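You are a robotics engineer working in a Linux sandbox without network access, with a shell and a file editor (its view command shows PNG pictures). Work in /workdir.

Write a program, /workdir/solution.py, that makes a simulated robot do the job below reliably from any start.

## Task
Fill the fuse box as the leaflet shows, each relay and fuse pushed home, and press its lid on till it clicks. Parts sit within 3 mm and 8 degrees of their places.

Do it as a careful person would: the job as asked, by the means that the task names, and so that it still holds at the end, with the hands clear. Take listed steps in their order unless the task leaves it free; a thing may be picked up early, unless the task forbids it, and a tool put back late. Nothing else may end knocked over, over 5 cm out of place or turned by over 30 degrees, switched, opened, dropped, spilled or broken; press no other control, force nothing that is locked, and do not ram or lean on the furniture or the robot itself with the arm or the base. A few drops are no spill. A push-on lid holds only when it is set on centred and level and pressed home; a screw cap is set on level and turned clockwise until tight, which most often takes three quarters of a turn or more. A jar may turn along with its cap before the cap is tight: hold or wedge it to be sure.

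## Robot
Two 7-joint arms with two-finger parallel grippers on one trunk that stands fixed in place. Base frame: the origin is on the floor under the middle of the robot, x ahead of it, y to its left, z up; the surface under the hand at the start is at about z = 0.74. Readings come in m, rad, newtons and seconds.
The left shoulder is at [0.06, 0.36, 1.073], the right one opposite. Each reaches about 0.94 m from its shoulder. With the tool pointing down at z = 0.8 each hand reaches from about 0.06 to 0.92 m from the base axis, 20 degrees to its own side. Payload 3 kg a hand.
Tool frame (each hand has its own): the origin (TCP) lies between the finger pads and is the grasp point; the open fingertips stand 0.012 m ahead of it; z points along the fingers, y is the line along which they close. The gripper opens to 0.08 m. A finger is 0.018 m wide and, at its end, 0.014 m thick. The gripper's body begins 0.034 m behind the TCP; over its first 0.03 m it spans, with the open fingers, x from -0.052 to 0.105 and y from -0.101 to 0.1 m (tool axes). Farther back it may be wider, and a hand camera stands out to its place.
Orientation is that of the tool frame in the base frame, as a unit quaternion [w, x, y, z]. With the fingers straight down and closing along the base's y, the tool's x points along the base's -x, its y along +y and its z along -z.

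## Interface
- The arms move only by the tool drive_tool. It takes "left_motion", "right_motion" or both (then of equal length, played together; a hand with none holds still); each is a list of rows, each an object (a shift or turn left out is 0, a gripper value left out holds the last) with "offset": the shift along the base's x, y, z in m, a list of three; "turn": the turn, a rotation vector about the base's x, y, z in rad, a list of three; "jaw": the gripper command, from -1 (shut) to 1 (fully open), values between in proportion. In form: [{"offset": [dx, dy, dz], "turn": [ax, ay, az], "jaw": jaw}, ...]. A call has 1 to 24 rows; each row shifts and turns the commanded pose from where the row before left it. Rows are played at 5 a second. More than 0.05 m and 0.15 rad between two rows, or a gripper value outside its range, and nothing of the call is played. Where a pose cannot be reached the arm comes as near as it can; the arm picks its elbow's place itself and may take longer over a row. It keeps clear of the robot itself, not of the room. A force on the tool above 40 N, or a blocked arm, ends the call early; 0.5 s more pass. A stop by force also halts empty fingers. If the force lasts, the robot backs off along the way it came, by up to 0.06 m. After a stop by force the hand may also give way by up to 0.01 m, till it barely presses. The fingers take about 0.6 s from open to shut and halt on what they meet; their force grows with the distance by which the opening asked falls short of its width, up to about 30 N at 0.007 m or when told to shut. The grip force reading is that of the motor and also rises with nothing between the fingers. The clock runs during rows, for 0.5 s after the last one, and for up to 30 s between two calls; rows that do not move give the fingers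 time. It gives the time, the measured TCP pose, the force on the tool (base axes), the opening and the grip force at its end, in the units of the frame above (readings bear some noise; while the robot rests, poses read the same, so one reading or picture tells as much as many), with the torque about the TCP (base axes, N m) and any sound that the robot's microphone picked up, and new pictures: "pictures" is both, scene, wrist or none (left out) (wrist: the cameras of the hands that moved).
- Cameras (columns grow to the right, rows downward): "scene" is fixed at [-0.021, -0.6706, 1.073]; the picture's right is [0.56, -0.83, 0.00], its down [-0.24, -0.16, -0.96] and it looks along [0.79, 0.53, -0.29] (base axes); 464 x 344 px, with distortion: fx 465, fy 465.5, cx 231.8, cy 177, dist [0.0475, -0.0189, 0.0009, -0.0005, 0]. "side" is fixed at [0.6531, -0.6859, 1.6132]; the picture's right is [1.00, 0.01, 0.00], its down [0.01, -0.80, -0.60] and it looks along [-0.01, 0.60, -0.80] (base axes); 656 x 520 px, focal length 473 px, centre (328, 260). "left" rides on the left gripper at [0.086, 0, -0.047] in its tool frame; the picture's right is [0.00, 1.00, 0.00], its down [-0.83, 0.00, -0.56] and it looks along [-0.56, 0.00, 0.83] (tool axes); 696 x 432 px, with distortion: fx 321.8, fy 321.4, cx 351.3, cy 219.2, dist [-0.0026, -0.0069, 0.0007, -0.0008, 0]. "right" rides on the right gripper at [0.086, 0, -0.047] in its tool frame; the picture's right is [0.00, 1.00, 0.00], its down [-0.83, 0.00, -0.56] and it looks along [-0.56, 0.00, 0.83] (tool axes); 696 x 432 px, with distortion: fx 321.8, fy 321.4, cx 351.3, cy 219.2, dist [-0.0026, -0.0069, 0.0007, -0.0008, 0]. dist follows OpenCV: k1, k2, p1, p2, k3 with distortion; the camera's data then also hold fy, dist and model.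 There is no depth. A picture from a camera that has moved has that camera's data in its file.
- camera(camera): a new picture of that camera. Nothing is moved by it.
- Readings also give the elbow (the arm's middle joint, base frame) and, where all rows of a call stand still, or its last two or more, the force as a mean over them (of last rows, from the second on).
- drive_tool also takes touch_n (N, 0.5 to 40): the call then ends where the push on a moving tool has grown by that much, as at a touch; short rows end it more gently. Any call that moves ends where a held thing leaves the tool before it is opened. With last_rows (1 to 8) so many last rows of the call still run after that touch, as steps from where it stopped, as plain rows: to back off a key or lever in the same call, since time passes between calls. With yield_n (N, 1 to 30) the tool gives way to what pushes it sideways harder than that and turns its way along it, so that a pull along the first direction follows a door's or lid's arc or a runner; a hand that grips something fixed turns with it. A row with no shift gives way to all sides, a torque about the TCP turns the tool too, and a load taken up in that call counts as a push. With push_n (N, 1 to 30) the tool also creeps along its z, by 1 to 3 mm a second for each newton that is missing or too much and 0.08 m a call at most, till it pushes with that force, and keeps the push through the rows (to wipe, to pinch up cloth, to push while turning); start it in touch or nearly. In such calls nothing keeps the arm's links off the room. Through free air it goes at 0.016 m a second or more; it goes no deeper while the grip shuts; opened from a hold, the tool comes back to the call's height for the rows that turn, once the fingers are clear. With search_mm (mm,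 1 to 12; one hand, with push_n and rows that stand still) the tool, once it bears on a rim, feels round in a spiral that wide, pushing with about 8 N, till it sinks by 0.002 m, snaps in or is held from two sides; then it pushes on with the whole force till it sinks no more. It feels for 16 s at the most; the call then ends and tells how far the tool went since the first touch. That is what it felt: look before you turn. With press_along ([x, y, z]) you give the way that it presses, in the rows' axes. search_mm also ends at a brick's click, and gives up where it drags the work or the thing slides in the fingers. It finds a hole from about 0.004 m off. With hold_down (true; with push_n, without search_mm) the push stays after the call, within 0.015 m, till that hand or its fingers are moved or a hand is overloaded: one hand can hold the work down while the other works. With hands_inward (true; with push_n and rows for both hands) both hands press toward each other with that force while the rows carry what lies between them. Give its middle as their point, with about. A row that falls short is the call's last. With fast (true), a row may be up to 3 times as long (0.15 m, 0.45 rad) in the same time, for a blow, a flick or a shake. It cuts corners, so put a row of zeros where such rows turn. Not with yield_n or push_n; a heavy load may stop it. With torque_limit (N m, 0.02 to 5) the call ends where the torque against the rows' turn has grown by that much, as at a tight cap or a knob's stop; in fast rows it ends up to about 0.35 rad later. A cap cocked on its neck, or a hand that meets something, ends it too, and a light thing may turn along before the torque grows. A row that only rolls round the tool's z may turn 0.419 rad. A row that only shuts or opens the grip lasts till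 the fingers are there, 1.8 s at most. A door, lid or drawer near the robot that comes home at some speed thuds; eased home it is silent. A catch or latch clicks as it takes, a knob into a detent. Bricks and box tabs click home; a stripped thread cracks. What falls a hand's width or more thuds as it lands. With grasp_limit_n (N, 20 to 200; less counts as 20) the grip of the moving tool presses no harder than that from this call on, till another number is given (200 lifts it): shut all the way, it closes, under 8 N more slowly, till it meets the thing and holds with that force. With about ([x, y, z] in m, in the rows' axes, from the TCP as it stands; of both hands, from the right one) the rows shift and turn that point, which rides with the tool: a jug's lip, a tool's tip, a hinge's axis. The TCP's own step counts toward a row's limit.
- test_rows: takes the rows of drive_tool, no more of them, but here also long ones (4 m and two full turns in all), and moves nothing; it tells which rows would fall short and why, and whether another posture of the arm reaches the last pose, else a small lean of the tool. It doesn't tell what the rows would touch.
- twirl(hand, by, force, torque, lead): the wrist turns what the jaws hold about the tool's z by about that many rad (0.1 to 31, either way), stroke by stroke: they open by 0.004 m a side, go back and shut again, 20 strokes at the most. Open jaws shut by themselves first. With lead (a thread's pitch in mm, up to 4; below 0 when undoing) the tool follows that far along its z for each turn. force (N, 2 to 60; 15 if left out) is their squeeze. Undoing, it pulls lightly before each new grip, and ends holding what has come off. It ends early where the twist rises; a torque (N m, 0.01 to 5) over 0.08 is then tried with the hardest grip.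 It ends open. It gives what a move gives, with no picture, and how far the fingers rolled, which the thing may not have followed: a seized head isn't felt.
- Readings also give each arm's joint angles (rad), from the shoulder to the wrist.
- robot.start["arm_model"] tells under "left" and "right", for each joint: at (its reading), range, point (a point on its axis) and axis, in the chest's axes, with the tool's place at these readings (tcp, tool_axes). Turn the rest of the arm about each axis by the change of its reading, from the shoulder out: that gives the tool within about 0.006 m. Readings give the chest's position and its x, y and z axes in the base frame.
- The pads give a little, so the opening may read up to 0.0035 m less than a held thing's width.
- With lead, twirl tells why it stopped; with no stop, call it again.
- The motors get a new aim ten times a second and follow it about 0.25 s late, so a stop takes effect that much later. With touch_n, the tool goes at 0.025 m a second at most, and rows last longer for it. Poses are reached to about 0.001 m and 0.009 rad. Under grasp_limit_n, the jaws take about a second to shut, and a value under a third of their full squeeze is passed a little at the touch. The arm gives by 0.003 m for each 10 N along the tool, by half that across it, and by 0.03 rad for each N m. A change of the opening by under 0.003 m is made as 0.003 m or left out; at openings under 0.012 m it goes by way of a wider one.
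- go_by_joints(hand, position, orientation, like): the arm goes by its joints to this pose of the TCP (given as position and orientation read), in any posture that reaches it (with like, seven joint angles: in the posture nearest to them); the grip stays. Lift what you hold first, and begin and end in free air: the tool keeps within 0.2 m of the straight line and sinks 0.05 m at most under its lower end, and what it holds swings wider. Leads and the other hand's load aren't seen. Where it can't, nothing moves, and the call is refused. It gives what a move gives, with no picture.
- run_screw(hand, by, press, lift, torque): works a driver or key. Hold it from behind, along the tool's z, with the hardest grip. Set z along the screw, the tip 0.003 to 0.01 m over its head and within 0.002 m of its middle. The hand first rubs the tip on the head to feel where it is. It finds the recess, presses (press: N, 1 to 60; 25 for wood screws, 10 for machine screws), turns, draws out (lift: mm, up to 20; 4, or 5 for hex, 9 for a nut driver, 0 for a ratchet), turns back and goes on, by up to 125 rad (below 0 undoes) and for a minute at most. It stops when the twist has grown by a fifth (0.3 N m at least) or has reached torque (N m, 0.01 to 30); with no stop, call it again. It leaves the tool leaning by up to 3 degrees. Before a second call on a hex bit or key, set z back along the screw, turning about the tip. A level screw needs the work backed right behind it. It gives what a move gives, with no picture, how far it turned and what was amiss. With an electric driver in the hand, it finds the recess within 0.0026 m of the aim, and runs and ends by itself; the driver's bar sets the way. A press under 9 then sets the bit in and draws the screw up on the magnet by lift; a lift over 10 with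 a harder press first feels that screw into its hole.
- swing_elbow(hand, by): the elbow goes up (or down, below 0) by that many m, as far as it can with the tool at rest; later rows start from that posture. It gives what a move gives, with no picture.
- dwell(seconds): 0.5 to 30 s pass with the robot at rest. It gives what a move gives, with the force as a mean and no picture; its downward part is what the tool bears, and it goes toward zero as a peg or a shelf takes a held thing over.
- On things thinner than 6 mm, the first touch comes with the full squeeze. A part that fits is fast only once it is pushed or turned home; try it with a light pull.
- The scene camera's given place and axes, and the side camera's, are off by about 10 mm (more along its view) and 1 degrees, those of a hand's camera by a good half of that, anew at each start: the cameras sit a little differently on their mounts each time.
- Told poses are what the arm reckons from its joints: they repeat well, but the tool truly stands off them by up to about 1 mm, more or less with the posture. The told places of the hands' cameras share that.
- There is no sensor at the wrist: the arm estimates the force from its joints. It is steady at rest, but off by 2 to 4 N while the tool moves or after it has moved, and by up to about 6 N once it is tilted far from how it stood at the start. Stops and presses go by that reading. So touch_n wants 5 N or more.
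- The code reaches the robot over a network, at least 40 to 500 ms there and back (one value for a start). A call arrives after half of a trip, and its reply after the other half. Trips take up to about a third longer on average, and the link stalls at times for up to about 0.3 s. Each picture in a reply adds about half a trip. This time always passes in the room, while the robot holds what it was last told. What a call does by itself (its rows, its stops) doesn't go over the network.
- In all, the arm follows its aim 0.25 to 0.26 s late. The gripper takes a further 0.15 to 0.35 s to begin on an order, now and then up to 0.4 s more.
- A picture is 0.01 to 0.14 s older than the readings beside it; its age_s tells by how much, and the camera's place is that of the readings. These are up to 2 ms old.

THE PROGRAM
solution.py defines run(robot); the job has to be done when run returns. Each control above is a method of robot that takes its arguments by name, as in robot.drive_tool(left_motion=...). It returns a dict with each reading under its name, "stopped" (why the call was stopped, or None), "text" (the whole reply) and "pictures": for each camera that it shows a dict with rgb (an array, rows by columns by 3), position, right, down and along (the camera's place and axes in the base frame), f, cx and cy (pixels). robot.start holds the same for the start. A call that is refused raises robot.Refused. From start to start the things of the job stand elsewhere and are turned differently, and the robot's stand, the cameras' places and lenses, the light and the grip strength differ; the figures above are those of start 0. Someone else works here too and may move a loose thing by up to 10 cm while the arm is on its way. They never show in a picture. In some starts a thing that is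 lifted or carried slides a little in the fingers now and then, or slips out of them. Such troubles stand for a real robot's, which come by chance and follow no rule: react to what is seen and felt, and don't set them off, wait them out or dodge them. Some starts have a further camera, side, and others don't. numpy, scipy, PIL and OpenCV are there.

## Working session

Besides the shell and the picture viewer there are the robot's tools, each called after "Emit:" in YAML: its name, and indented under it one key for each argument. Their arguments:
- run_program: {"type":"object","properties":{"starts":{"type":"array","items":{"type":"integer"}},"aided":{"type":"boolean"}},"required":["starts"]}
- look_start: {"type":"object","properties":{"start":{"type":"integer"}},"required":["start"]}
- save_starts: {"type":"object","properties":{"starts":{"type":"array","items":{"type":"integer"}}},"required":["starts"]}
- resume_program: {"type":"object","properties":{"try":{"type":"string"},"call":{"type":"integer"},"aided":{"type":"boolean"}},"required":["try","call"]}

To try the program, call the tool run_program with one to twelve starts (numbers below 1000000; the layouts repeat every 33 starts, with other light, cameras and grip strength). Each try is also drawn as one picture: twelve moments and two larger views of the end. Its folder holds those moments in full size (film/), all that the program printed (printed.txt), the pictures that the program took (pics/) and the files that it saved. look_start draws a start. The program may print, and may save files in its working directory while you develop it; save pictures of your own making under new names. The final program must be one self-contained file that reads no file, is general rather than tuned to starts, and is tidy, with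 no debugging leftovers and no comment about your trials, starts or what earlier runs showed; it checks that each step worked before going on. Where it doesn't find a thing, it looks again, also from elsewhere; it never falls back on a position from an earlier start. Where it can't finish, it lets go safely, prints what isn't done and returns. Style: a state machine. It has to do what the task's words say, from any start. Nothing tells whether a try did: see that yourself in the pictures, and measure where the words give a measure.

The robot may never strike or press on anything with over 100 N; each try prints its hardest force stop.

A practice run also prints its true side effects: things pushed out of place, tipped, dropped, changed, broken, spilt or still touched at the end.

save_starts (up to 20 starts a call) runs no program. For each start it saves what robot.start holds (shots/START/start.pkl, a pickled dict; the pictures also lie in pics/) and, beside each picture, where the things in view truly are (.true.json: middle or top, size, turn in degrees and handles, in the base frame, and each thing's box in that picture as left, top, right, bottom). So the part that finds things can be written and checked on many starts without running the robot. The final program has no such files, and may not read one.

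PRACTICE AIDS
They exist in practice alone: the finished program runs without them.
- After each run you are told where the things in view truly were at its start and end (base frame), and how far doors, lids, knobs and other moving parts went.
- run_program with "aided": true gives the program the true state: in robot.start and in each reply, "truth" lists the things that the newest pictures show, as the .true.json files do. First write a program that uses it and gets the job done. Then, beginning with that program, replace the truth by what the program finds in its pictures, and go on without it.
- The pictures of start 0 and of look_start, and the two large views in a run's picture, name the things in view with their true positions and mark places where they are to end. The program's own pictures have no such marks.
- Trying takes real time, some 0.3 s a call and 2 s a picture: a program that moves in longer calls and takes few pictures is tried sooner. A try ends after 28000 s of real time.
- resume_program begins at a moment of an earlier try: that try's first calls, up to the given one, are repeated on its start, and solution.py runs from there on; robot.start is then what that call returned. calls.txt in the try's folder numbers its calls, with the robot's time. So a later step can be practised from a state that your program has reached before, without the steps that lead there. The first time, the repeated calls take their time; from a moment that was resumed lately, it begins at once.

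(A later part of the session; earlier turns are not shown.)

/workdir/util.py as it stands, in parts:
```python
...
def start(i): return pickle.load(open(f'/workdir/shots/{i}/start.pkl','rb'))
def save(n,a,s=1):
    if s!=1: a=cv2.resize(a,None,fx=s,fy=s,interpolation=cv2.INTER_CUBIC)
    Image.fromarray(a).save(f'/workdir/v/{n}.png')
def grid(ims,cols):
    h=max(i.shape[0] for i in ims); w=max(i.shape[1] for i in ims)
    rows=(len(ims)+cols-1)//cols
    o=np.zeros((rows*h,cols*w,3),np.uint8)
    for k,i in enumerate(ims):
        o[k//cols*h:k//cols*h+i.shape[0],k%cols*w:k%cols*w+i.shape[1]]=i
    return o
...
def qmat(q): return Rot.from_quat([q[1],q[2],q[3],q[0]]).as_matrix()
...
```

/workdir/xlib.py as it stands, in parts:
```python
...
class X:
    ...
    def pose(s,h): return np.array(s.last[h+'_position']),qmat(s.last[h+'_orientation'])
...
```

```bash
cd /workdir; ls runs; R=$(ls -d runs/*start0 | tail -1); cat $R/printed.txt | cut -c1-180; python3 -c "
from util import *
S=pickle.load(open('$R/shots.pkl','rb'))
save('a',grid([s['rgb'][::-1,::-1] for s in S[:14]],3),.9)
"
```

```text
003_start0
004_start0
005_start0
005_start1
005_start2
005_start3
go left [0.45 0.4  1.05] err [ 0.9 -0.1  0.8] 0.11 None t 2.9 [-0.2, -1.0, 0.0] [0.122, -0.463, -0.215, 2.585, -0.112, 1.012, -0.012]
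go right [ 0.5 -0.2  1. ] err [-0.2 -0.1  0.6] 0.11 None t 4.2 [-0.5, -1.0, 2.4] [0.209, -0.145, 0.138, 2.431, 0.026, 0.853, 0.332]
0 [0.4999, -0.2002, 1.0006] [-0.7, -0.9, 1.9] 5.3
0 [0.5, -0.2002, 1.0005] [-0.7, -0.9, 1.9] 6.4
0 [0.5, -0.2002, 1.0006] [-0.7, -0.9, 1.9] 7.5
0.0003 [0.5, -0.2002, 1.0006] [-0.7, -0.9, 1.9] 8.6
0.0003 [0.5007, -0.1994, 1.0005] [-1.6, -1.6, 1.7] 9.7
0.0003 [0.5007, -0.1995, 1.0004] [-1.6, -1.6, 1.7] 10.8
0.0005 [0.5015, -0.2006, 1.0005] [-1.4, -0.6, 1.0] 11.9
0.0005 [0.5021, -0.2001, 1.0003] [-1.5, -0.3, 0.5] 13.0
0.001 [0.5021, -0.2001, 1.0003] [-1.4, -0.2, 0.5] 14.1
0.001 [0.5038, -0.2003, 1.0001] [-2.6, -0.7, 0.7] 15.2
-0.0005 [0.5038, -0.2002, 1.0002] [-2.5, -0.8, 0.7] 16.2
-0.0005 [0.5038, -0.2002, 1.0002] [-2.5, -0.7, 0.7] 17.4
-0.0005 [0.5024, -0.1998, 1.0003] [-0.3, -0.5, 1.7] 18.4
-0.001 [0.5015, -0.2007, 1.0002] [-0.4, -1.3, 1.1] 19.5
0 [0.5014, -0.2006, 1.0003] [-0.5, -1.3, 1.2] 20.6
0 [0.5014, -0.2006, 1.0003] [-0.5, -1.3, 1.2] 21.7
go right [ 0.5943 -0.05    0.8998] err [-0.6  0.7 -0.2] 0.23 None t 23.8 [-2.2, -0.7, 1.6] [0.342, 0.431, 0.195, 1.955, -0.117, 0.768, 0.6]
go right [ 0.6369 -0.05    0.8977] err [ 0.4  0.1 -0.3] 0.3 None t 25.9 [-0.6, 1.3, 0.7] [0.279, 0.717, 0.223, 1.445, 0.01, 1.302, 0.473]
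go right [ 0.6107 -0.0743  0.892 ] err [-0.3  0.5  0.2] 0.57 None t 28.8 [1.2, 0.0, 1.7] [0.185, 0.466, 0.312, 1.939, -0.204, 0.773, -0.18]
go right [ 0.635  -0.0907  0.8998] err [ 0.1 -0.3  0.3] 0.23 None t 31.4 [-1.8, -0.9, 1.4] [0.035, 0.51, 0.436, 1.874, -0.286, 0.819, -0.953]
go right [ 0.635  -0.0413  0.9069] err [ 0.2  0.  -0.1] 0.36 None t 33.9 [-0.9, -1.0, 1.8] [0.367, 0.679, 0.298, 1.513, -0.559, 1.295, -0.693]
go right [ 0.635  -0.1172  0.8856] err [0.6 0.2 0.2] 0.42 None t 36.6 [-0.3, 2.3, 2.0] [-0.199, 0.522, 0.581, 2.002, -0.051, 0.616, -1.23]
go right [ 0.593  -0.0398  0.8988] err [-0.1 -0.6  0.2] 0.74 None t 39.9 [0.0, -2.2, 2.6] [0.499, 0.494, 0.143, 1.84, -0.539, 0.991, 0.155]
go right [ 0.6062 -0.0212  0.8998] err [ 0.5 -0.2 -0.1] 0.55 None t 43.9 [0.5, -0.3, 1.3] [0.522, 0.485, 0.035, 1.854, -0.014, 0.796, 1.353]
go right [ 0.5678 -0.05    0.8856] err [-1.   0.7 -0.2] 0.35 None t 46.8 [-1.0, 1.0, 3.5] [0.518, 0.342, 0.03, 2.204, -0.38, 0.396, 0.876]
go right [ 0.531  -0.05    0.9772] err [ 0.1 -0.1 -0.1] 0.16 None t 48.9 [-1.1, -1.0, 0.8] [0.417, 0.159, 0.169, 2.126, -0.035, 0.857, 0.607]
go right [ 0.45 -0.35  1.  ] err [1.3 0.4 0.4] 0.11 None t 52.7 [0.2, 0.0, 2.1] [0.141, -0.38, -0.117, 2.665, -0.058, 0.855, 0.072]
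go right [ 0.45 -0.35  0.85] err [-0.6 -0.5  1.1] 0.18 None t 55.1 [-0.3, 1.9, 1.0] [0.15, 0.133, -0.126, 2.519, 0.033, 0.84, -0.005]
jaw right 0.08 0.08 0.1 None
jaw right 0.05 0.0499 0.0 None
jaw right 0.025 0.0249 0.0 None
jaw right 0.0 0.0 23.6 None
jaw right 0.08 0.08 0.1 None
go right [ 0.45 -0.4   1.05] err [-0.1 -0.8 -0.1] 0.43 None t 71.2 [0.0, -0.9, 1.8] [0.072, -0.457, -0.168, 2.585, -0.091, 1.016, -0.031]
go left [ 0.5943 -0.05    0.8998] err [-0.9  1.8  0.6] 0.11 None t 75.5 [0.6, -0.3, 1.2] [0.531, 0.571, 0.14, 1.716, -0.098, 0.862, 0.71]
go left [ 0.6369 -0.05    0.8977] err [-0.6 -0.2 -0. ] 0.25 None t 77.7 [1.1, 1.3, -0.1] [0.452, 0.906, 0.19, 1.112, 0.04, 1.422, 0.583]
go left [ 0.6107 -0.0257  0.892 ] err [ 0.4  0.4 -0.3] 0.51 None t 80.6 [0.1, -1.2, 1.8] [0.38, 0.602, 0.264, 1.705, -0.195, 0.867, -0.054]
go left [ 0.635  -0.0093  0.8998] err [-0.3 -1.7  0.5] 0.16 None t 84.3 [-1.4, -0.3, -0.3] [0.239, 0.642, 0.394, 1.649, -0.298, 0.909, -0.824]
go left [ 0.635  -0.0587  0.9069] err [-0.1  0.6 -1.1] 0.28 None t 87.3 [0.0, 1.4, 1.1] [0.567, 0.911, 0.246, 1.1, -0.508, 1.48, -0.689]
go left [0.635  0.0172 0.8856] err [ 0.2 -0.6 -0.5] 0.53 None t 90.7 [0.4, -0.8, 0.5] [0.01, 0.621, 0.536, 1.838, -0.106, 0.648, -1.051]
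go left [ 0.593  -0.0602  0.8988] err [-0.1  0.3  1.2] 0.44 None t 93.8 [0.2, 0.6, 1.8] [0.675, 0.681, 0.099, 1.511, -0.459, 1.159, 0.178]
go left [ 0.6062 -0.0788  0.8998] err [-0.7 -0.8 -0.3] 0.08 None t 98.0 [1.6, -0.7, 0.0] [0.698, 0.653, -0.024, 1.571, 0.017, 0.918, 1.45]
go left [ 0.5678 -0.05    0.8856] err [-0.2 -0.6 -0.7] 0.13 None t 100.9 [0.2, -1.3, 1.4] [0.714, 0.482, -0.021, 1.969, -0.328, 0.51, 0.969]
go left [ 0.531  -0.05    0.9772] err [0.9 0.5 0.4] 0.36 None t 103.7 [0.5, -1.0, -0.6] [0.606, 0.325, 0.119, 1.885, -0.052, 0.932, 0.749]
go left [0.45 0.35 1.  ] err [ 0.4 -0.7 -0.9] 0.28 None t 108.2 [1.1, -0.6, 0.5] [0.264, -0.389, -0.239, 2.667, -0.12, 0.86, 0.117]
go left [0.45 0.35 0.85] err [-0.7  1.1  0.4] 0.35 None t 110.6 [2.1, -0.5, 0.7] [0.29, 0.14, -0.262, 2.519, 0.052, 0.838, -0.019]
jaw left 0.08 0.08 0.0 None
jaw left 0.05 0.0499 0.1 None
jaw left 0.025 0.0249 0.1 None
jaw left 0.0 0.0 23.5 None
jaw left 0.08 0.08 0.0 None
go left [0.45 0.4  1.05] err [-0.1 -0.2  1. ] 0.43 None t 126.5 [0.3, -0.3, 0.3] [0.218, -0.476, -0.307, 2.587, -0.155, 1.018, 0.021]
```

View /workdir/v/a.png

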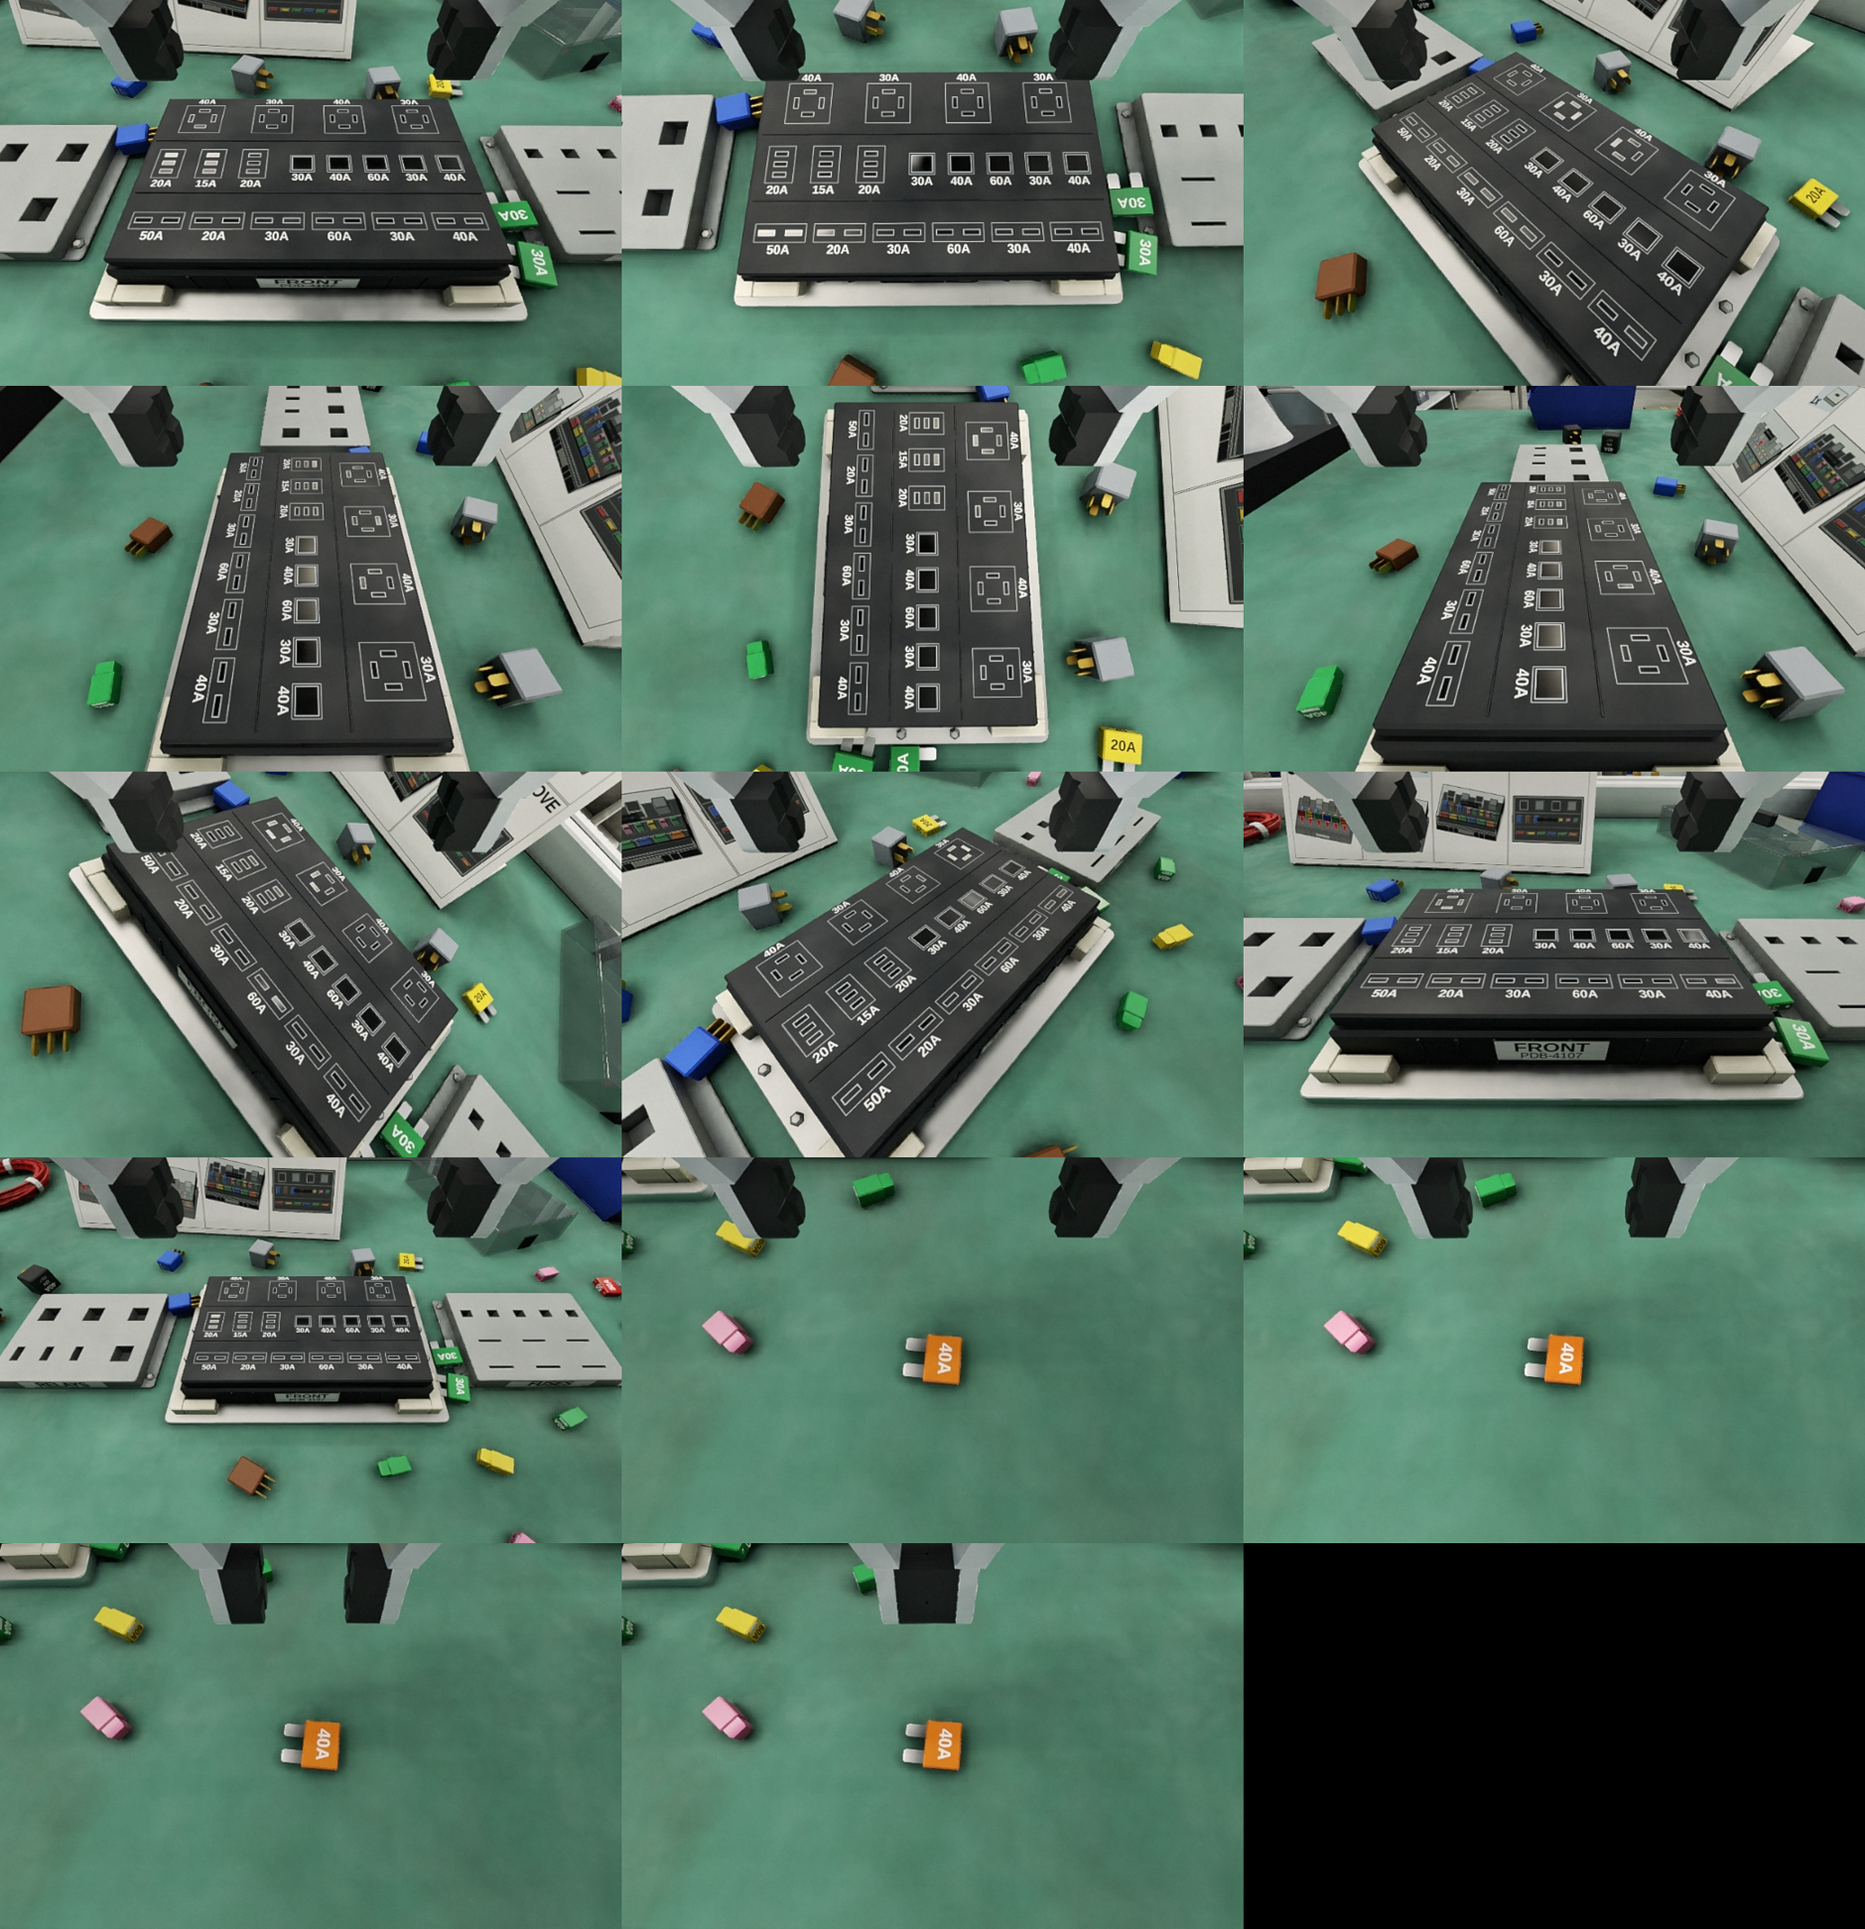

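```bash
cd /workdir; mkdir -p src; cat > src/a_core.py <<'E'
"""Fill the fuse box as the leaflet shows and press its lid on.

The parts lie on their sides. One hand picks a part up, the other takes it by
its head and pushes it into its socket. Everything is located with the two hand
cameras, which are first calibrated on the socket outlines printed on the box.
Lengths are in metres and angles in radians unless a name says otherwise.
"""
import itertools
import math
from dataclasses import dataclass, field

import cv2
import numpy as np
from scipy import ndimage
from scipy.optimize import least_squares
from scipy.spatial.transform import Rotation

MM = 1e-3
DEG = math.pi / 180
EX, EY, EZ = np.eye(3)
HANDS = ("left", "right")
SIDE = {"left": 1.0, "right": -1.0}
OTHER = {"left": "right", "right": "left"}


# ---------------------------------------------------------------- geometry

def vec(*values):
    return np.array(values, float)


def unit(v):
    return v / max(np.linalg.norm(v), 1e-12)


def wrap(angle, period=2 * math.pi):
    return (angle + period / 2) % period - period / 2


def rot(rotvec):
    return cv2.Rodrigues(np.asarray(rotvec, float))[0]


def rotvec_of(matrix):
    return Rotation.from_matrix(matrix).as_rotvec()


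class Pose:
    """A rigid placement: position p and axes as the columns of R."""

    def __init__(self, p=(0, 0, 0), R=np.eye(3)):
        self.p, self.R = np.array(p, float), np.array(R, float)

    def __matmul__(self, other):
        return Pose(self.p + self.R @ other.p, self.R @ other.R)

    def inv(self):
        return Pose(-self.R.T @ self.p, self.R.T)

    def of(self, points):
        """Own coordinates to outer ones."""
        return np.asarray(points, float) @ self.R.T + self.p

    def into(self, points):
        """Outer coordinates to own ones."""
        return (np.asarray(points, float) - self.p) @ self.R

    def moved(self, shift):
        return Pose(self.p + shift, self.R)

    def nudged(self, twist):
        """Shifted and turned along its own axes by six small numbers."""
        return self @ Pose(twist[:3], rot(twist[3:]))

    @property
    def yaw(self):
        return math.atan2(self.R[1, 0], self.R[0, 0])


def flat_pose(x, y, z, yaw):
    return Pose((x, y, z), rot(EZ * yaw))


def pointing_down(yaw=0.0, pitch=0.0):
    """Tool axes. At yaw 0 the camera looks away from the robot; pitch raises its view."""
    return rot(EZ * yaw) @ rot(-EY * pitch) @ np.diag([-1.0, 1.0, -1.0])


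def box_corners(low, high):
    return np.array(list(itertools.product(*zip(low, high))), float)


# ----------------------------------------------------------------- cameras

class View:
    """One picture, with the tool pose it was taken from and the camera's mount."""

    def __init__(self, picture, hand, told_mount, mount, opening):
        self.hand, self.opening, self.rgb = hand, opening, picture["rgb"]
        self.focal = vec(picture["f"], picture.get("fy", picture["f"]))
        self.centre = vec(picture["cx"], picture["cy"])
        self.dist = np.array(picture.get("dist", np.zeros(5)), float)
        axes = np.array([picture["right"], picture["down"], picture["along"]], float).T
        told = Pose(picture["position"], Rotation.from_matrix(axes).as_matrix())
        self.tool = told @ told_mount.inv()
        self.pose = self.tool @ mount
        self.size = vec(self.rgb.shape[1], self.rgb.shape[0])
        self._grey = None

    @property
    def grey(self):
        if self._grey is None:
            self._grey = cv2.cvtColor(self.rgb, cv2.COLOR_RGB2GRAY).astype(np.float32)
        return self._grey

    def project(self, points, pose=None):
        q = (pose or self.pose).into(points)
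        depth = np.maximum(q[..., 2], 1e-3)
        x, y = np.clip(q[..., 0] / depth, -2, 2), np.clip(q[..., 1] / depth, -2, 2)
        k1, k2, p1, p2, k3 = self.dist
        r = np.minimum(x * x + y * y, 2.5)
        gain = 1 + r * (k1 + r * (k2 + r * k3))
        bent = np.stack([x * gain + 2 * p1 * x * y + p2 * (r + 2 * x * x),
                         y * gain + p1 * (r + 2 * y * y) + 2 * p2 * x * y], -1)
        return bent * self.focal + self.centre

    def rays(self, pixels):
        pixels = np.asarray(pixels, float)
        matrix = np.array([[self.focal[0], 0, self.centre[0]], [0, self.focal[1], self.centre[1]], [0, 0, 1]])
        flat = cv2.undistortPoints(pixels.reshape(-1, 1, 2), matrix, self.dist).reshape(-1, 2)
        return (np.c_[flat, np.ones(len(flat))] @ self.pose.R.T).reshape(pixels.shape[:-1] + (3,))

    def on_level(self, pixels, height):
        rays = self.rays(pixels)
        return self.pose.p + rays * ((height - self.pose.p[2]) / np.minimum(rays[..., 2:], -1e-3))

    def inside(self, pixels, margin=2):
        return np.all((pixels >= margin) & (pixels <= self.size - 1 - margin), -1)

    def scale_at(self, point):
        """Pixels per metre at a point."""
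        return self.focal[0] / max(self.pose.into(point)[2], 0.02)


def sample(image, pixels):
    """Bilinear samples of an image at an array of (column, row) pairs."""
    shape = pixels.shape[:-1]
    flat = pixels.reshape(-1, 2).astype(np.float32)
    count = len(flat)
    if count == 0:
        return np.zeros(shape + image.shape[2:], image.dtype)
    grid = np.resize(flat, (-(-count // 256), 256, 2))
    out = cv2.remap(image, grid, None, cv2.INTER_LINEAR, borderMode=cv2.BORDER_REPLICATE)
    return out.reshape((-1,) + image.shape[2:])[:count].reshape(shape + image.shape[2:])


def peak_offsets(response, steps):
    """Place and height of each row's highest value, between the samples."""
    rows = np.arange(len(response))
    best = np.clip(response.argmax(1), 1, response.shape[1] - 2)
    before, at, after = (response[rows, best + k] for k in (-1, 0, 1))
    bend = np.minimum(before - 2 * at + after, -1e-6)
    shift = np.clip(0.5 * (before - after) / bend, -1, 1)
    return steps[best] + shift * (steps[1] - steps[0]), np.where((at >= before) & (at >= after), at, 0)


def image_normals(view, points, tangents, pose=None):
    pixels = view.project(points, pose)
    along = view.project(points + tangents * 0.2 * MM, pose) - pixels
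    along /= np.maximum(np.linalg.norm(along, axis=-1, keepdims=True), 1e-9)
    return pixels, np.stack([-along[..., 1], along[..., 0]], -1)
E
cat > boxfit.py <<'E'
import sys; sys.path.insert(0,'src')
from a_core import *
import util,pickle
def told_mount():
    a=math.radians(34.3); al=vec(-math.sin(a),0,math.cos(a)); r=EY; d=np.cross(al,r)
    return Pose((0.086,0,-0.047),np.array([r,d,al]).T)
TM=told_mount()
def load(run):
    S=pickle.load(open(f'runs/{run}/shots.pkl','rb')); V=[]
    for s in S:
        if s['cam'] in HANDS:
            v=View(s,s['cam'],TM,TM,s['read'][s['cam']+'_gripper_width']); v.tag=s['tag']; v.read=s['read']; V.append(v)
    return V
if __name__=='__main__':
    o=[]
    for i in range(4):
        for v in load(f'005_start{i}'):
            T=Pose(v.read[v.hand+'_position'],util.qmat(v.read[v.hand+'_orientation']))
            d=T.inv()@v.tool; o.append(np.r_[d.p*1e3,rotvec_of(d.R)/DEG,v.hand=='left',i])
    o=np.array(o)
    for i in range(4):
      for h in (0,1):
        k=(o[:,6]==h)&(o[:,7]==i); print(i,h,o[k,:6].mean(0).round(2),o[k,:6].std(0).round(2))
E
python3 boxfit.py
```

```text
0 0 [ 0.39  0.15 -0.28  0.02  0.05  0.1 ] [0.19 0.33 0.24 0.06 0.07 0.08]
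0 1 [-0.88 -0.2   0.04  0.    0.02  0.08] [0.22 0.51 0.22 0.07 0.04 0.1 ]
1 0 [-1.68  0.13  1.01  0.    0.02 -0.04] [0.48 0.39 0.38 0.06 0.08 0.07]
1 1 [ 0.48  0.04  0.14 -0.02  0.01 -0.11] [0.38 0.41 0.18 0.06 0.06 0.11]
2 0 [-0.39  0.5  -0.24 -0.04  0.08  0.03] [0.46 0.52 0.45 0.07 0.05 0.1 ]
2 1 [-0.12 -0.54  0.11 -0.    0.11 -0.01] [0.5  0.38 0.35 0.08 0.07 0.09]
3 0 [-0.06  0.64 -0.39 -0.02  0.07 -0.06] [0.3  0.24 0.18 0.04 0.05 0.06]
3 1 [-0.47 -0.48  0.17 -0.    0.08 -0.05] [0.34 0.38 0.26 0.04 0.03 0.05]
```

```bash
cd /workdir; python3 -c "
from boxfit import *
np.set_printoptions(suppress=True,linewidth=200)
for v in load('005_start1'):
    T=Pose(v.read[v.hand+'_position'],util.qmat(v.read[v.hand+'_orientation']))
    d=T.inv()@v.tool; print(v.hand,v.tag,(d.p*1e3).round(2),((v.tool.p-T.p)*1e3).round(2),(rotvec_of(d.R)/DEG).round(2), round(v.tool.yaw/DEG))
for i in range(12):
  s=util.start(i); o=[]
  for h in HANDS:
    v=View(s['pictures'][h],h,TM,TM,.08);T=Pose(s[h+'_position'],util.qmat(s[h+'_orientation']))
    o+=[((T.inv()@v.tool).p*1e3).round(2)]
  print(i,*o)
"
```

```text
right box [-1.85  0.13  1.38] [ 1.85  0.13 -1.39] [-0.06 -0.06 -0.12] -180
right box [-1.87  0.13  0.38] [ 1.63  0.13 -1.  ] [ 0.03 -0.11 -0.07] -180
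right box [-1.76 -0.16  1.45] [ 1.36  1.13 -1.45] [-0.09  0.    0.04] -135
right box [-1.64 -0.62  0.92] [ 0.62  1.63 -0.92] [0.08 0.08 0.03] -90
right box [-1.11 -0.66  1.31] [ 0.66  0.46 -1.66] [0.05 0.19 0.05] -90
right box [-0.17 -0.13  1.68] [ 0.12  0.6  -1.58] [-0.13 -0.04  0.06] -90
right box [-2.1   0.17  0.85] [ 1.46  1.26 -1.2 ] [ 0.06 -0.09 -0.  ] -135
right box [-1.77  0.79  1.22] [ 1.8  -0.69 -1.22] [-0.02  0.13 -0.23] 135
right box [-2.    0.18  1.47] [ 2.32  0.18 -0.88] [ 0.02  0.07 -0.02] -180
right box [-2.1   0.5   0.68] [ 2.1   0.52 -0.68] [ 0.01  0.01 -0.03] -180
right fing [-1.79  0.37  0.72] [ 1.44  0.35 -1.29] [ 0.01  0.03 -0.05] 179
right fing [-1.79  0.37  0.72] [ 1.44  0.34 -1.29] [ 0.02  0.03 -0.05] 179
right fing [-1.79  0.36  0.72] [ 1.44  0.34 -1.29] [ 0.02  0.03 -0.05] 179
right fing [-1.79  0.36  0.72] [ 1.44  0.34 -1.29] [ 0.02  0.03 -0.05] 179
left box [ 1.15  0.55 -0.11] [-1.15  0.55  0.11] [ 0.09 -0.06 -0.09] -180
left box [0.18 0.38 0.31] [-0.27  0.38 -0.24] [-0.02  0.   -0.05] 180
left box [ 0.84 -0.33 -0.01] [-0.82  0.36  0.01] [ 0.05  0.04 -0.21] 135
left box [-0.06 -0.4   0.26] [-0.4  -0.06 -0.25] [-0.1   0.09 -0.34] 91
left box [-0.22 -0.6  -0.11] [-0.6  -0.25  0.01] [-0.08  0.08 -0.01] 90
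left box [ 1.05 -0.13  0.29] [-0.12  0.94 -0.54] [-0.13  0.14 -0.16] 90
left box [ 0.64 -0.46  0.13] [-0.76  0.2  -0.17] [-0.02  0.   -0.08] 135
left box [0.43 0.88 0.21] [-0.93  0.31 -0.2 ] [ 0.02 -0.01 -0.15] -135
left box [ 0.64  0.35 -0.02] [-0.62  0.35 -0.15] [-0.06 -0.07  0.16] 180
left box [ 0.81  0.35 -0.19] [-0.81  0.36  0.19] [ 0.07  0.02 -0.04] 180
left fing [ 0.33 -0.02  0.31] [-0.42 -0.02 -0.18] [-0.02  0.07 -0.13] -180
left fing [ 0.33 -0.02  0.31] [-0.42 -0.02 -0.18] [-0.02 -0.05 -0.13] -180
left fing [ 0.33 -0.02  0.32] [-0.42 -0.02 -0.19] [-0.02 -0.04 -0.13] -180
left fing [ 0.33 -0.01  0.32] [-0.42 -0.01 -0.19] [-0.01 -0.04 -0.13] -180
0 [-0.98 -0.63  0.03] [ 0.49  0.32 -0.42]
1 [0.42 0.53 0.04] [-1.8   0.26  1.1 ]
2 [ 0.07 -0.39  0.32] [-0.21  0.66 -0.44]
3 [-0.51 -0.8  -0.04] [ 0.06  0.91 -0.29]
4 [ 0.3  -0.64  0.09] [-0.19  0.37 -0.4 ]
5 [-0.02  0.92  0.15] [-0.71 -0.57 -0.43]
6 [-0.29  0.81 -0.01] [-0.14 -0.63 -0.18]
7 [-0.98 -0.55 -0.09] [ 0.49  0.4  -0.33]
8 [-0.47  0.32 -0.14] [ 0.02 -0.3  -0.46]
9 [ 0.63 -0.42 -0.15] [-0.77  0.57 -0.35]
10 [-0.55 -0.44 -0.41] [ 0.57  0.43 -0.18]
11 [-0.7   0.54 -0.1 ] [-0.   -0.76 -0.3 ]
```

```bash
cd /workdir; cat > bundle.py <<'E'
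from boxfit import *
np.set_printoptions(suppress=True,linewidth=200,precision=3)
# params: centres (x,y) of 18 sockets, sizes of 4 kinds
K=['sq']*4+['nr']*3+['ca']*5+['mx']*6
C0=np.array([(44,y) for y in (81,27,-27,-81)]+[(0,y) for y in (94,65,36)]+[(0,y) for y in (3,-22,-47,-72,-97)]+[(-44,y) for y in (90,54,18,-18,-54,-90)],float)*MM
S0={'sq':(30.5,30.5),'nr':(25,17.7),'ca':(14.3,16.3),'mx':(11.2,31.2)}
kinds=list(S0)
def lines(C,S,n=6):
    P=[];T=[];I=[]
    for i,(c,k) in enumerate(zip(C,K)):
        h=np.array(S[kinds.index(k)])/2
        for ax in (0,1):
            for sg in (-1,1):
                for t in np.linspace(-.8,.8,n):
                    p=np.zeros(3);p[ax]=c[ax]+sg*h[ax];p[1-ax]=c[1-ax]+t*h[1-ax]
                    P.append(p);T.append(np.eye(3)[1-ax]);I.append(i)
    return np.array(P),np.array(T),np.array(I)
S0a=np.array([S0[k] for k in kinds])*MM
def template(res):
    im=np.zeros((int(.14/res),int(.24/res)),np.float32)
    for c,k in zip(C0,K):
        h=np.array(S0[k])*MM/2
        a=((c-h+(.07,.12))/res*16).astype(int)[::-1];b=((c+h+(.07,.12))/res*16).astype(int)[::-1]
        cv2.rectangle(im,tuple(a.tolist()),tuple(b.tolist()),1,1,cv2.LINE_8,4)
    return cv2.GaussianBlur(im,(0,0),1.2)
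def coarse(v,z):
    res=.001;best=(-1,)
    t=template(res); t-=cv2.GaussianBlur(t,(0,0),4)
    for yaw in np.arange(-8,8.1,1)*DEG:
        F=flat_pose(.64,0,z,yaw)
        gx,gy=np.meshgrid(np.arange(-.15,.15,res),np.arange(-.3,.3,res),indexing='ij')
        px=v.project(F.of(np.stack([gx,gy,0*gx],-1)))
        g=np.log(sample(v.grey,px)+20); g=cv2.morphologyEx(g,cv2.MORPH_TOPHAT,np.ones((5,5))); g=np.minimum(g,.5)*v.inside(px)
        m=cv2.matchTemplate(g.astype(np.float32),t,cv2.TM_CCORR)
        i,j=np.unravel_index(m.argmax(),m.shape)
        if m[i,j]>best[0]: best=(m[i,j],F@Pose((-.15+i*res+.07,-.3+j*res+.12,0)))
    return best
def ridges(v,pose,P,T,rng):
    px,n=image_normals(v,P,T,pose)
    st=np.arange(-rng-2,rng+2.01,.5)
    pr=sample(v.grey,px[:,None]+n[:,None]*st[None,:,None])
    r=-ndimage.gaussian_filter1d(pr,1.6,axis=1,order=2)[:,3:-3]
    o,h=peak_offsets(r,st[3:-3])
    ok=v.inside(px,rng+3)&(h>1.5)
    return px+n*o[:,None],n,ok
def pnp(v,pose,P,T,rngs=(6,4,2,2)):
    for rng in rngs:
        q,n,ok=ridges(v,pose,P,T,rng)
        f=lambda d:((v.project(P[ok],pose.nudged(d))-q[ok])*n[ok]).sum(1)
        r=least_squares(f,np.zeros(6),loss='cauchy',f_scale=rng/6,x_scale=[1e-3]*3+[5e-3]*3)
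        pose=pose.nudged(r.x)
    return pose,np.mean(np.abs(r.fun)<.4),ok.sum()
if __name__=='__main__':
  out={}
  P,T,I=lines(C0,S0a); k=np.array([K[i]!='ca' for i in I]);P,T=P[k],T[k]
  for run in range(4):
    V=[v for v in load(f'005_start{run}') if v.tag=='box']
    for j,v in enumerate(V):
        best=max((coarse(v,z) for z in (.785,.79,.795,.8)),key=lambda b:b[0])
        pose,fr,n=pnp(v,best[1].inv()@v.pose,P,T)
        B=v.pose@pose.inv()
        print(run,v.hand,round(float(best[0])),round(fr,2),n,B.p,rotvec_of(B.R)/DEG)
        if fr>.6: out[run,j]=(pose.p,pose.R)
  pickle.dump(out,open('pnp.pkl','wb'))
E
python3 bundle.py | awk 'NR<=22 || NR%4==0'
```

```text
0 right 154 0.78 309 [ 0.632 -0.05   0.795] [ 0.152 -0.184  0.098]
0 right 140 0.77 312 [ 0.635 -0.05   0.796] [ 0.268 -0.234  0.075]
0 right 150 0.78 304 [ 0.633 -0.051  0.796] [ 0.384 -0.198  0.13 ]
0 right 138 0.77 307 [ 0.634 -0.053  0.795] [0.328 0.003 0.047]
0 right 160 0.76 312 [ 0.634 -0.051  0.796] [0.314 0.235 0.074]
0 right 123 0.8 299 [ 0.634 -0.054  0.795] [ 0.359 -0.076  0.027]
0 right 158 0.79 301 [ 0.632 -0.05   0.795] [ 0.378 -0.022  0.229]
0 right 154 0.8 304 [ 0.634 -0.048  0.795] [-0.059 -0.21   0.081]
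0 right 145 0.77 295 [ 0.631 -0.05   0.795] [ 0.125 -0.253  0.189]
0 right 143 0.76 282 [ 0.633 -0.049  0.796] [ 0.218 -0.095  0.173]
0 left 120 0.74 308 [ 0.63  -0.055  0.801] [-0.319 -0.622 -0.308]
0 left 96 0.8 312 [ 0.634 -0.054  0.802] [-0.432 -0.634 -0.17 ]
0 left 107 0.82 289 [ 0.629 -0.05   0.801] [-0.742 -0.19  -0.376]
0 left 81 0.85 297 [ 0.632 -0.046  0.801] [-0.673  0.423 -0.387]
0 left 98 0.75 312 [ 0.632 -0.05   0.802] [-0.635  0.663 -0.155]
0 left 95 0.78 288 [ 0.632 -0.043  0.799] [-0.609  0.337 -0.47 ]
0 left 125 0.79 302 [ 0.628 -0.053  0.8  ] [-0.668  0.013 -0.456]
0 left 110 0.79 303 [ 0.634 -0.057  0.801] [ 0.267 -0.783 -0.274]
0 left 119 0.72 296 [ 0.627 -0.055  0.799] [-0.297 -0.739 -0.359]
0 left 104 0.77 283 [ 0.631 -0.056  0.802] [-0.161 -0.875 -0.223]
1 right 45 0.79 229 [0.65  0.104 0.78 ] [-0.303  0.03   0.274]
1 right 52 0.47 112 [0.639 0.098 0.789] [-0.763  1.421  0.15 ]
1 right 54 0.81 237 [0.631 0.114 0.78 ] [-0.042 -0.385  0.242]
1 right 69 0.83 162 [0.648 0.093 0.78 ] [0.126 0.295 0.409]
1 left 85 0.77 170 [0.625 0.101 0.799] [ 0.524  0.72  -0.352]
1 left 41 0.91 88 [0.636 0.112 0.792] [ 0.792 -0.462  0.082]
1 left 114 0.77 264 [0.621 0.103 0.795] [ 0.723  0.642 -0.08 ]
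2 right 125 0.69 290 [ 0.627 -0.057  0.793] [0.334 0.829 0.113]
2 right 123 0.77 296 [ 0.635 -0.039  0.793] [ 0.33  -0.558  0.107]
2 left 144 0.76 304 [ 0.628 -0.049  0.787] [ 0.033  0.357 -0.145]
2 left 91 0.77 294 [ 0.636 -0.048  0.784] [ 0.213  0.061 -0.155]
2 left 142 0.71 281 [ 0.629 -0.05   0.785] [ 0.041  0.363 -0.141]
3 right 139 0.75 303 [ 0.584 -0.055  0.796] [-0.318 -0.335 -0.045]
3 right 130 0.81 277 [ 0.582 -0.045  0.796] [0.097 0.56  0.176]
3 left 156 0.77 312 [ 0.585 -0.051  0.786] [0.135 0.235 0.845]
3 left 105 0.75 299 [ 0.585 -0.053  0.788] [0.029 0.653 0.667]
3 left 139 0.7 292 [ 0.585 -0.051  0.787] [-0.093  0.112  0.863]
```

```bash
cd /workdir; cat > bundle2.py <<'E'
from bundle import *
pn=pickle.load(open('pnp.pkl','rb'))
VV={r:[v for v in load(f'005_start{r}') if v.tag=='box'] for r in range(4)}
poses={k:Pose(*x) for k,x in pn.items()}
C=C0.copy();S=S0a.copy()
keys=[k for k in poses if k[0]!=1]
for it in range(5):
    P,T,I=lines(C,S); kk=np.array([K[i]!='ca' for i in I]) if it<2 else np.ones(len(I),bool)
    A=[];b=[]
    for k in keys:
        v=VV[k[0]][k[1]]
        poses[k],fr,n=pnp(v,poses[k],P[kk],T[kk],(2,1.5))
        q,n,ok=ridges(v,poses[k],P,T,3 if it<2 else 1.5)
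        ok&=np.array([v.scale_at((v.pose@poses[k].inv()).of(p))>1700 for p in P])
        px=v.project(P,poses[k]); N=np.cross(T,EZ); N=np.abs(N)
        g=((v.project(P+N*1e-4,poses[k])-px)*n).sum(1)/1e-4
        e=((q-px)*n).sum(1)/g
        for j in np.nonzero(ok&(np.abs(g)>1500))[0]: A.append(j);b.append(e[j])
    A=np.array(A);b=np.array(b)
    E=np.array([np.median(b[np.isin(A,np.arange(j*6,j*6+6))]) for j in range(72)]).reshape(18,2,2)
    C+=E.mean(2)
    for i,k in enumerate(kinds): S[i]+=(E[:,:,1]-E[:,:,0])[[j for j in range(18) if K[j]==k]].mean(0)
    print(fr)
print((C*1e3).round(2).T,(S*1e3).round(2))
P,T,I=lines(C,S)
for k in poses: poses[k],fr,n=pnp(VV[k[0]][k[1]],poses[k],P,T,(2,1.5,1.5))
pickle.dump(({k:(p.p,p.R) for k,p in poses.items()},C,S),open('pnp2.pkl','wb'))
for mode in ('cam','tcp'):
  for run in range(4):
    for h in HANDS:
        ks=[k for k in poses if k[0]==run and VV[run][k[1]].hand==h]
        def tool(v): return v.tool if mode=='cam' else Pose(v.read[h+'_position'],v.tool.R)
        def f(x,full=False):
            M=TM.nudged(x[:6]);B=flat_pose(*x[6:10]);o=[]
            for k in ks:
                d=(tool(VV[run][k[1]])@M@(poses[k]*1 if 0 else poses[k]).inv()); s=x[10]
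                d=tool(VV[run][k[1]])@M@Pose(poses[k].p*(1+s),poses[k].R).inv()
                o.append(np.r_[(d.p-B.p)*1e3,rotvec_of(d.R@B.R.T)*150])
            return np.array(o) if full else np.r_[np.ravel(o),x[10]*30]
        r=least_squares(f,np.r_[np.zeros(6),.63,0,.79,0,0],x_scale=1e-3)
        e=f(r.x,True)
        print(mode,run,h,len(ks),'mount',(r.x[:3]*1e3).round(1),(r.x[3:6]/DEG).round(2),'box',(r.x[6:9]*1e3).round(1),(r.x[9]/DEG).round(2),'s',r.x[10].round(4),'rms',e[:,:3].std(0).round(2),(e[:,3:].std(0)/150/DEG).round(2))
E
python3 bundle2.py
```

```text
0.7010309278350515
0.903114186851211
0.8357843137254902
0.8312958435207825
0.8264058679706602
[[ 44.06  44.07  44.06  44.04   0.01   0.     0.     0.07   0.05   0.04   0.04   0.04 -44.03 -44.02 -44.04 -44.04 -44.04 -44.04]
 [ 81.    26.92 -27.16 -81.17  95.04  66.01  36.99   3.96 -21.05 -46.06 -71.1  -96.13  90.01  53.99  17.98 -18.03 -54.03 -90.03]] [[30.26 29.92]
 [25.1  17.57]
 [11.47 13.46]
 [11.11 31.14]]
cam 0 left 10 mount [ 1.9  0.8 11.5] [ 0.66  0.53 -0.05] box [635.4 -51.  790.4] -0.02 s 0.0003 rms [0.07 0.1  0.09] [0.05 0.05 0.03]
cam 0 right 10 mount [-0.1 -0.5  5.7] [ 0.22 -0.2   0.2 ] box [634.8 -50.5 789.9] -0.2 s 0.0002 rms [0.13 0.12 0.14] [0.02 0.06 0.02]
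cam 1 left 10 mount [-0.2  6.   9.9] [-0.65 -0.49 -0.48] box [634.   99.8 790. ] 0.03 s -0.0012 rms [0.11 0.12 0.21] [0.09 0.1  0.05]
cam 1 right 7 mount [ -4.9  -6.6 -16. ] [-0.09  0.25  0.31] box [635.9 100.4 790.3] 0.17 s 0.0022 rms [0.12 0.16 0.36] [0.1  0.1  0.05]
cam 2 left 10 mount [-2.   6.1 -1.7] [-0.25  0.11 -0.17] box [634.5 -51.3 790.3] 0.02 s 0.0003 rms [0.21 0.13 0.15] [0.07 0.09 0.03]
cam 2 right 10 mount [-5.4  5.5  5.8] [ 0.18 -0.7  -0.15] box [635.  -49.2 790.8] -0.13 s -0.0007 rms [0.16 0.12 0.1 ] [0.05 0.05 0.02]
cam 3 left 10 mount [ 0.7  0.2 -3.3] [-0.07 -0.15  0.78] box [584.4 -51.1 789.5] 0.03 s 0.002 rms [0.23 0.29 0.23] [0.08 0.04 0.06]
cam 3 right 10 mount [-1.9 -0.3  8.3] [-0.38  0.11  0.26] box [584.9 -49.4 789.8] -0.07 s -0.0018 rms [0.21 0.19 0.25] [0.05 0.1  0.07]
tcp 0 left 10 mount [ 1.8  1.4 11.4] [ 0.65  0.51 -0.03] box [634.8 -50.7 791.2] -0.05 s -0.0012 rms [0.16 0.16 0.3 ] [0.05 0.05 0.03]
tcp 0 right 10 mount [-0.3 -0.5  6.7] [ 0.21 -0.15  0.12] box [635.2 -50.4 789.6] -0.1 s -0.0047 rms [0.28 0.19 0.14] [0.02 0.07 0.02]
tcp 1 left 10 mount [0.1 6.5 9.3] [-0.66 -0.5  -0.46] box [634.7  99.2 791.2] 0.01 s -0.0035 rms [0.25 0.25 0.14] [0.09 0.1  0.05]
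tcp 1 right 7 mount [ -4.3  -5.2 -15.3] [-0.09  0.2   0.39] box [635.4 100.2 792.1] 0.07 s 0.0004 rms [0.29 0.17 0.37] [0.11 0.09 0.05]
tcp 2 left 10 mount [-2.   6.5 -2.2] [-0.26  0.09 -0.14] box [634.9 -50.8 790.8] -0.01 s 0.0019 rms [0.3  0.36 0.3 ] [0.07 0.09 0.03]
tcp 2 right 10 mount [-5.5  5.8  5.5] [ 0.18 -0.69 -0.16] box [634.8 -50.2 791.1] -0.13 s -0.0014 rms [0.26 0.37 0.39] [0.05 0.05 0.02]
tcp 3 left 10 mount [ 0.8  0.6 -2.8] [-0.09 -0.17  0.8 ] box [584.6 -50.5 789.9] -0.01 s -0.0007 rms [0.17 0.16 0.15] [0.08 0.04 0.06]
tcp 3 right 10 mount [-1.7  0.   7.5] [-0.38  0.12  0.24] box [584.9 -49.9 790.1] -0.05 s -0.0006 rms [0.2  0.12 0.17] [0.05 0.09 0.07]
```

```bash
cd /workdir; cat > he.py <<'E'
from bundle import *
pn,C,S=pickle.load(open('pnp2.pkl','rb')); poses={k:Pose(*x) for k,x in pn.items()}
M={}
for run in range(4):
    V=[v for v in load(f'005_start{run}') if v.tag=='box']
    for h in HANDS:
        ks=[k for k in poses if k[0]==run and V[k[1]].hand==h]
        def f(x):
            m=TM.nudged(x[:6]);B=flat_pose(*x[6:10]);o=[]
            for k in ks:
                d=V[k[1]].tool@m@poses[k].inv()
                o.append(np.r_[(d.p-B.p)*1e3,rotvec_of(d.R@B.R.T)*150])
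            return np.ravel(o)
        r=least_squares(f,np.r_[np.zeros(6),.63,0,.79,0],x_scale=1e-3); M[run,h]=r.x[:6]
pickle.dump(M,open('mounts.pkl','wb'))
ims=[]
for run in range(4):
    for v in load(f'005_start{run}'):
        if v.tag=='fing' and v.opening<.06 and v.opening>.04:
            m=TM.nudged(M[run,v.hand]); res=.00008
            y,z=np.meshgrid(np.arange(-.048,.048,res),np.arange(-.012,.02,res))
            im=sample(v.rgb,v.project(np.stack([0*y+.0088,y,z],-1),m)); im=(255*(im/255.)**.6).astype(np.uint8)
            for yy in (-.039,-.025,0,.025,.039): im[::4,int((yy+.048)/res)]=(255,0,0)
            for zz in (0,.012): im[int((zz+.012)/res),::4]=(255,0,0)
            ims.append(np.concatenate([im[:,:400],im[:,-400:]],1))
util.save('a',util.grid(ims,2))
E
python3 he.py
```

```text
(no output)
```

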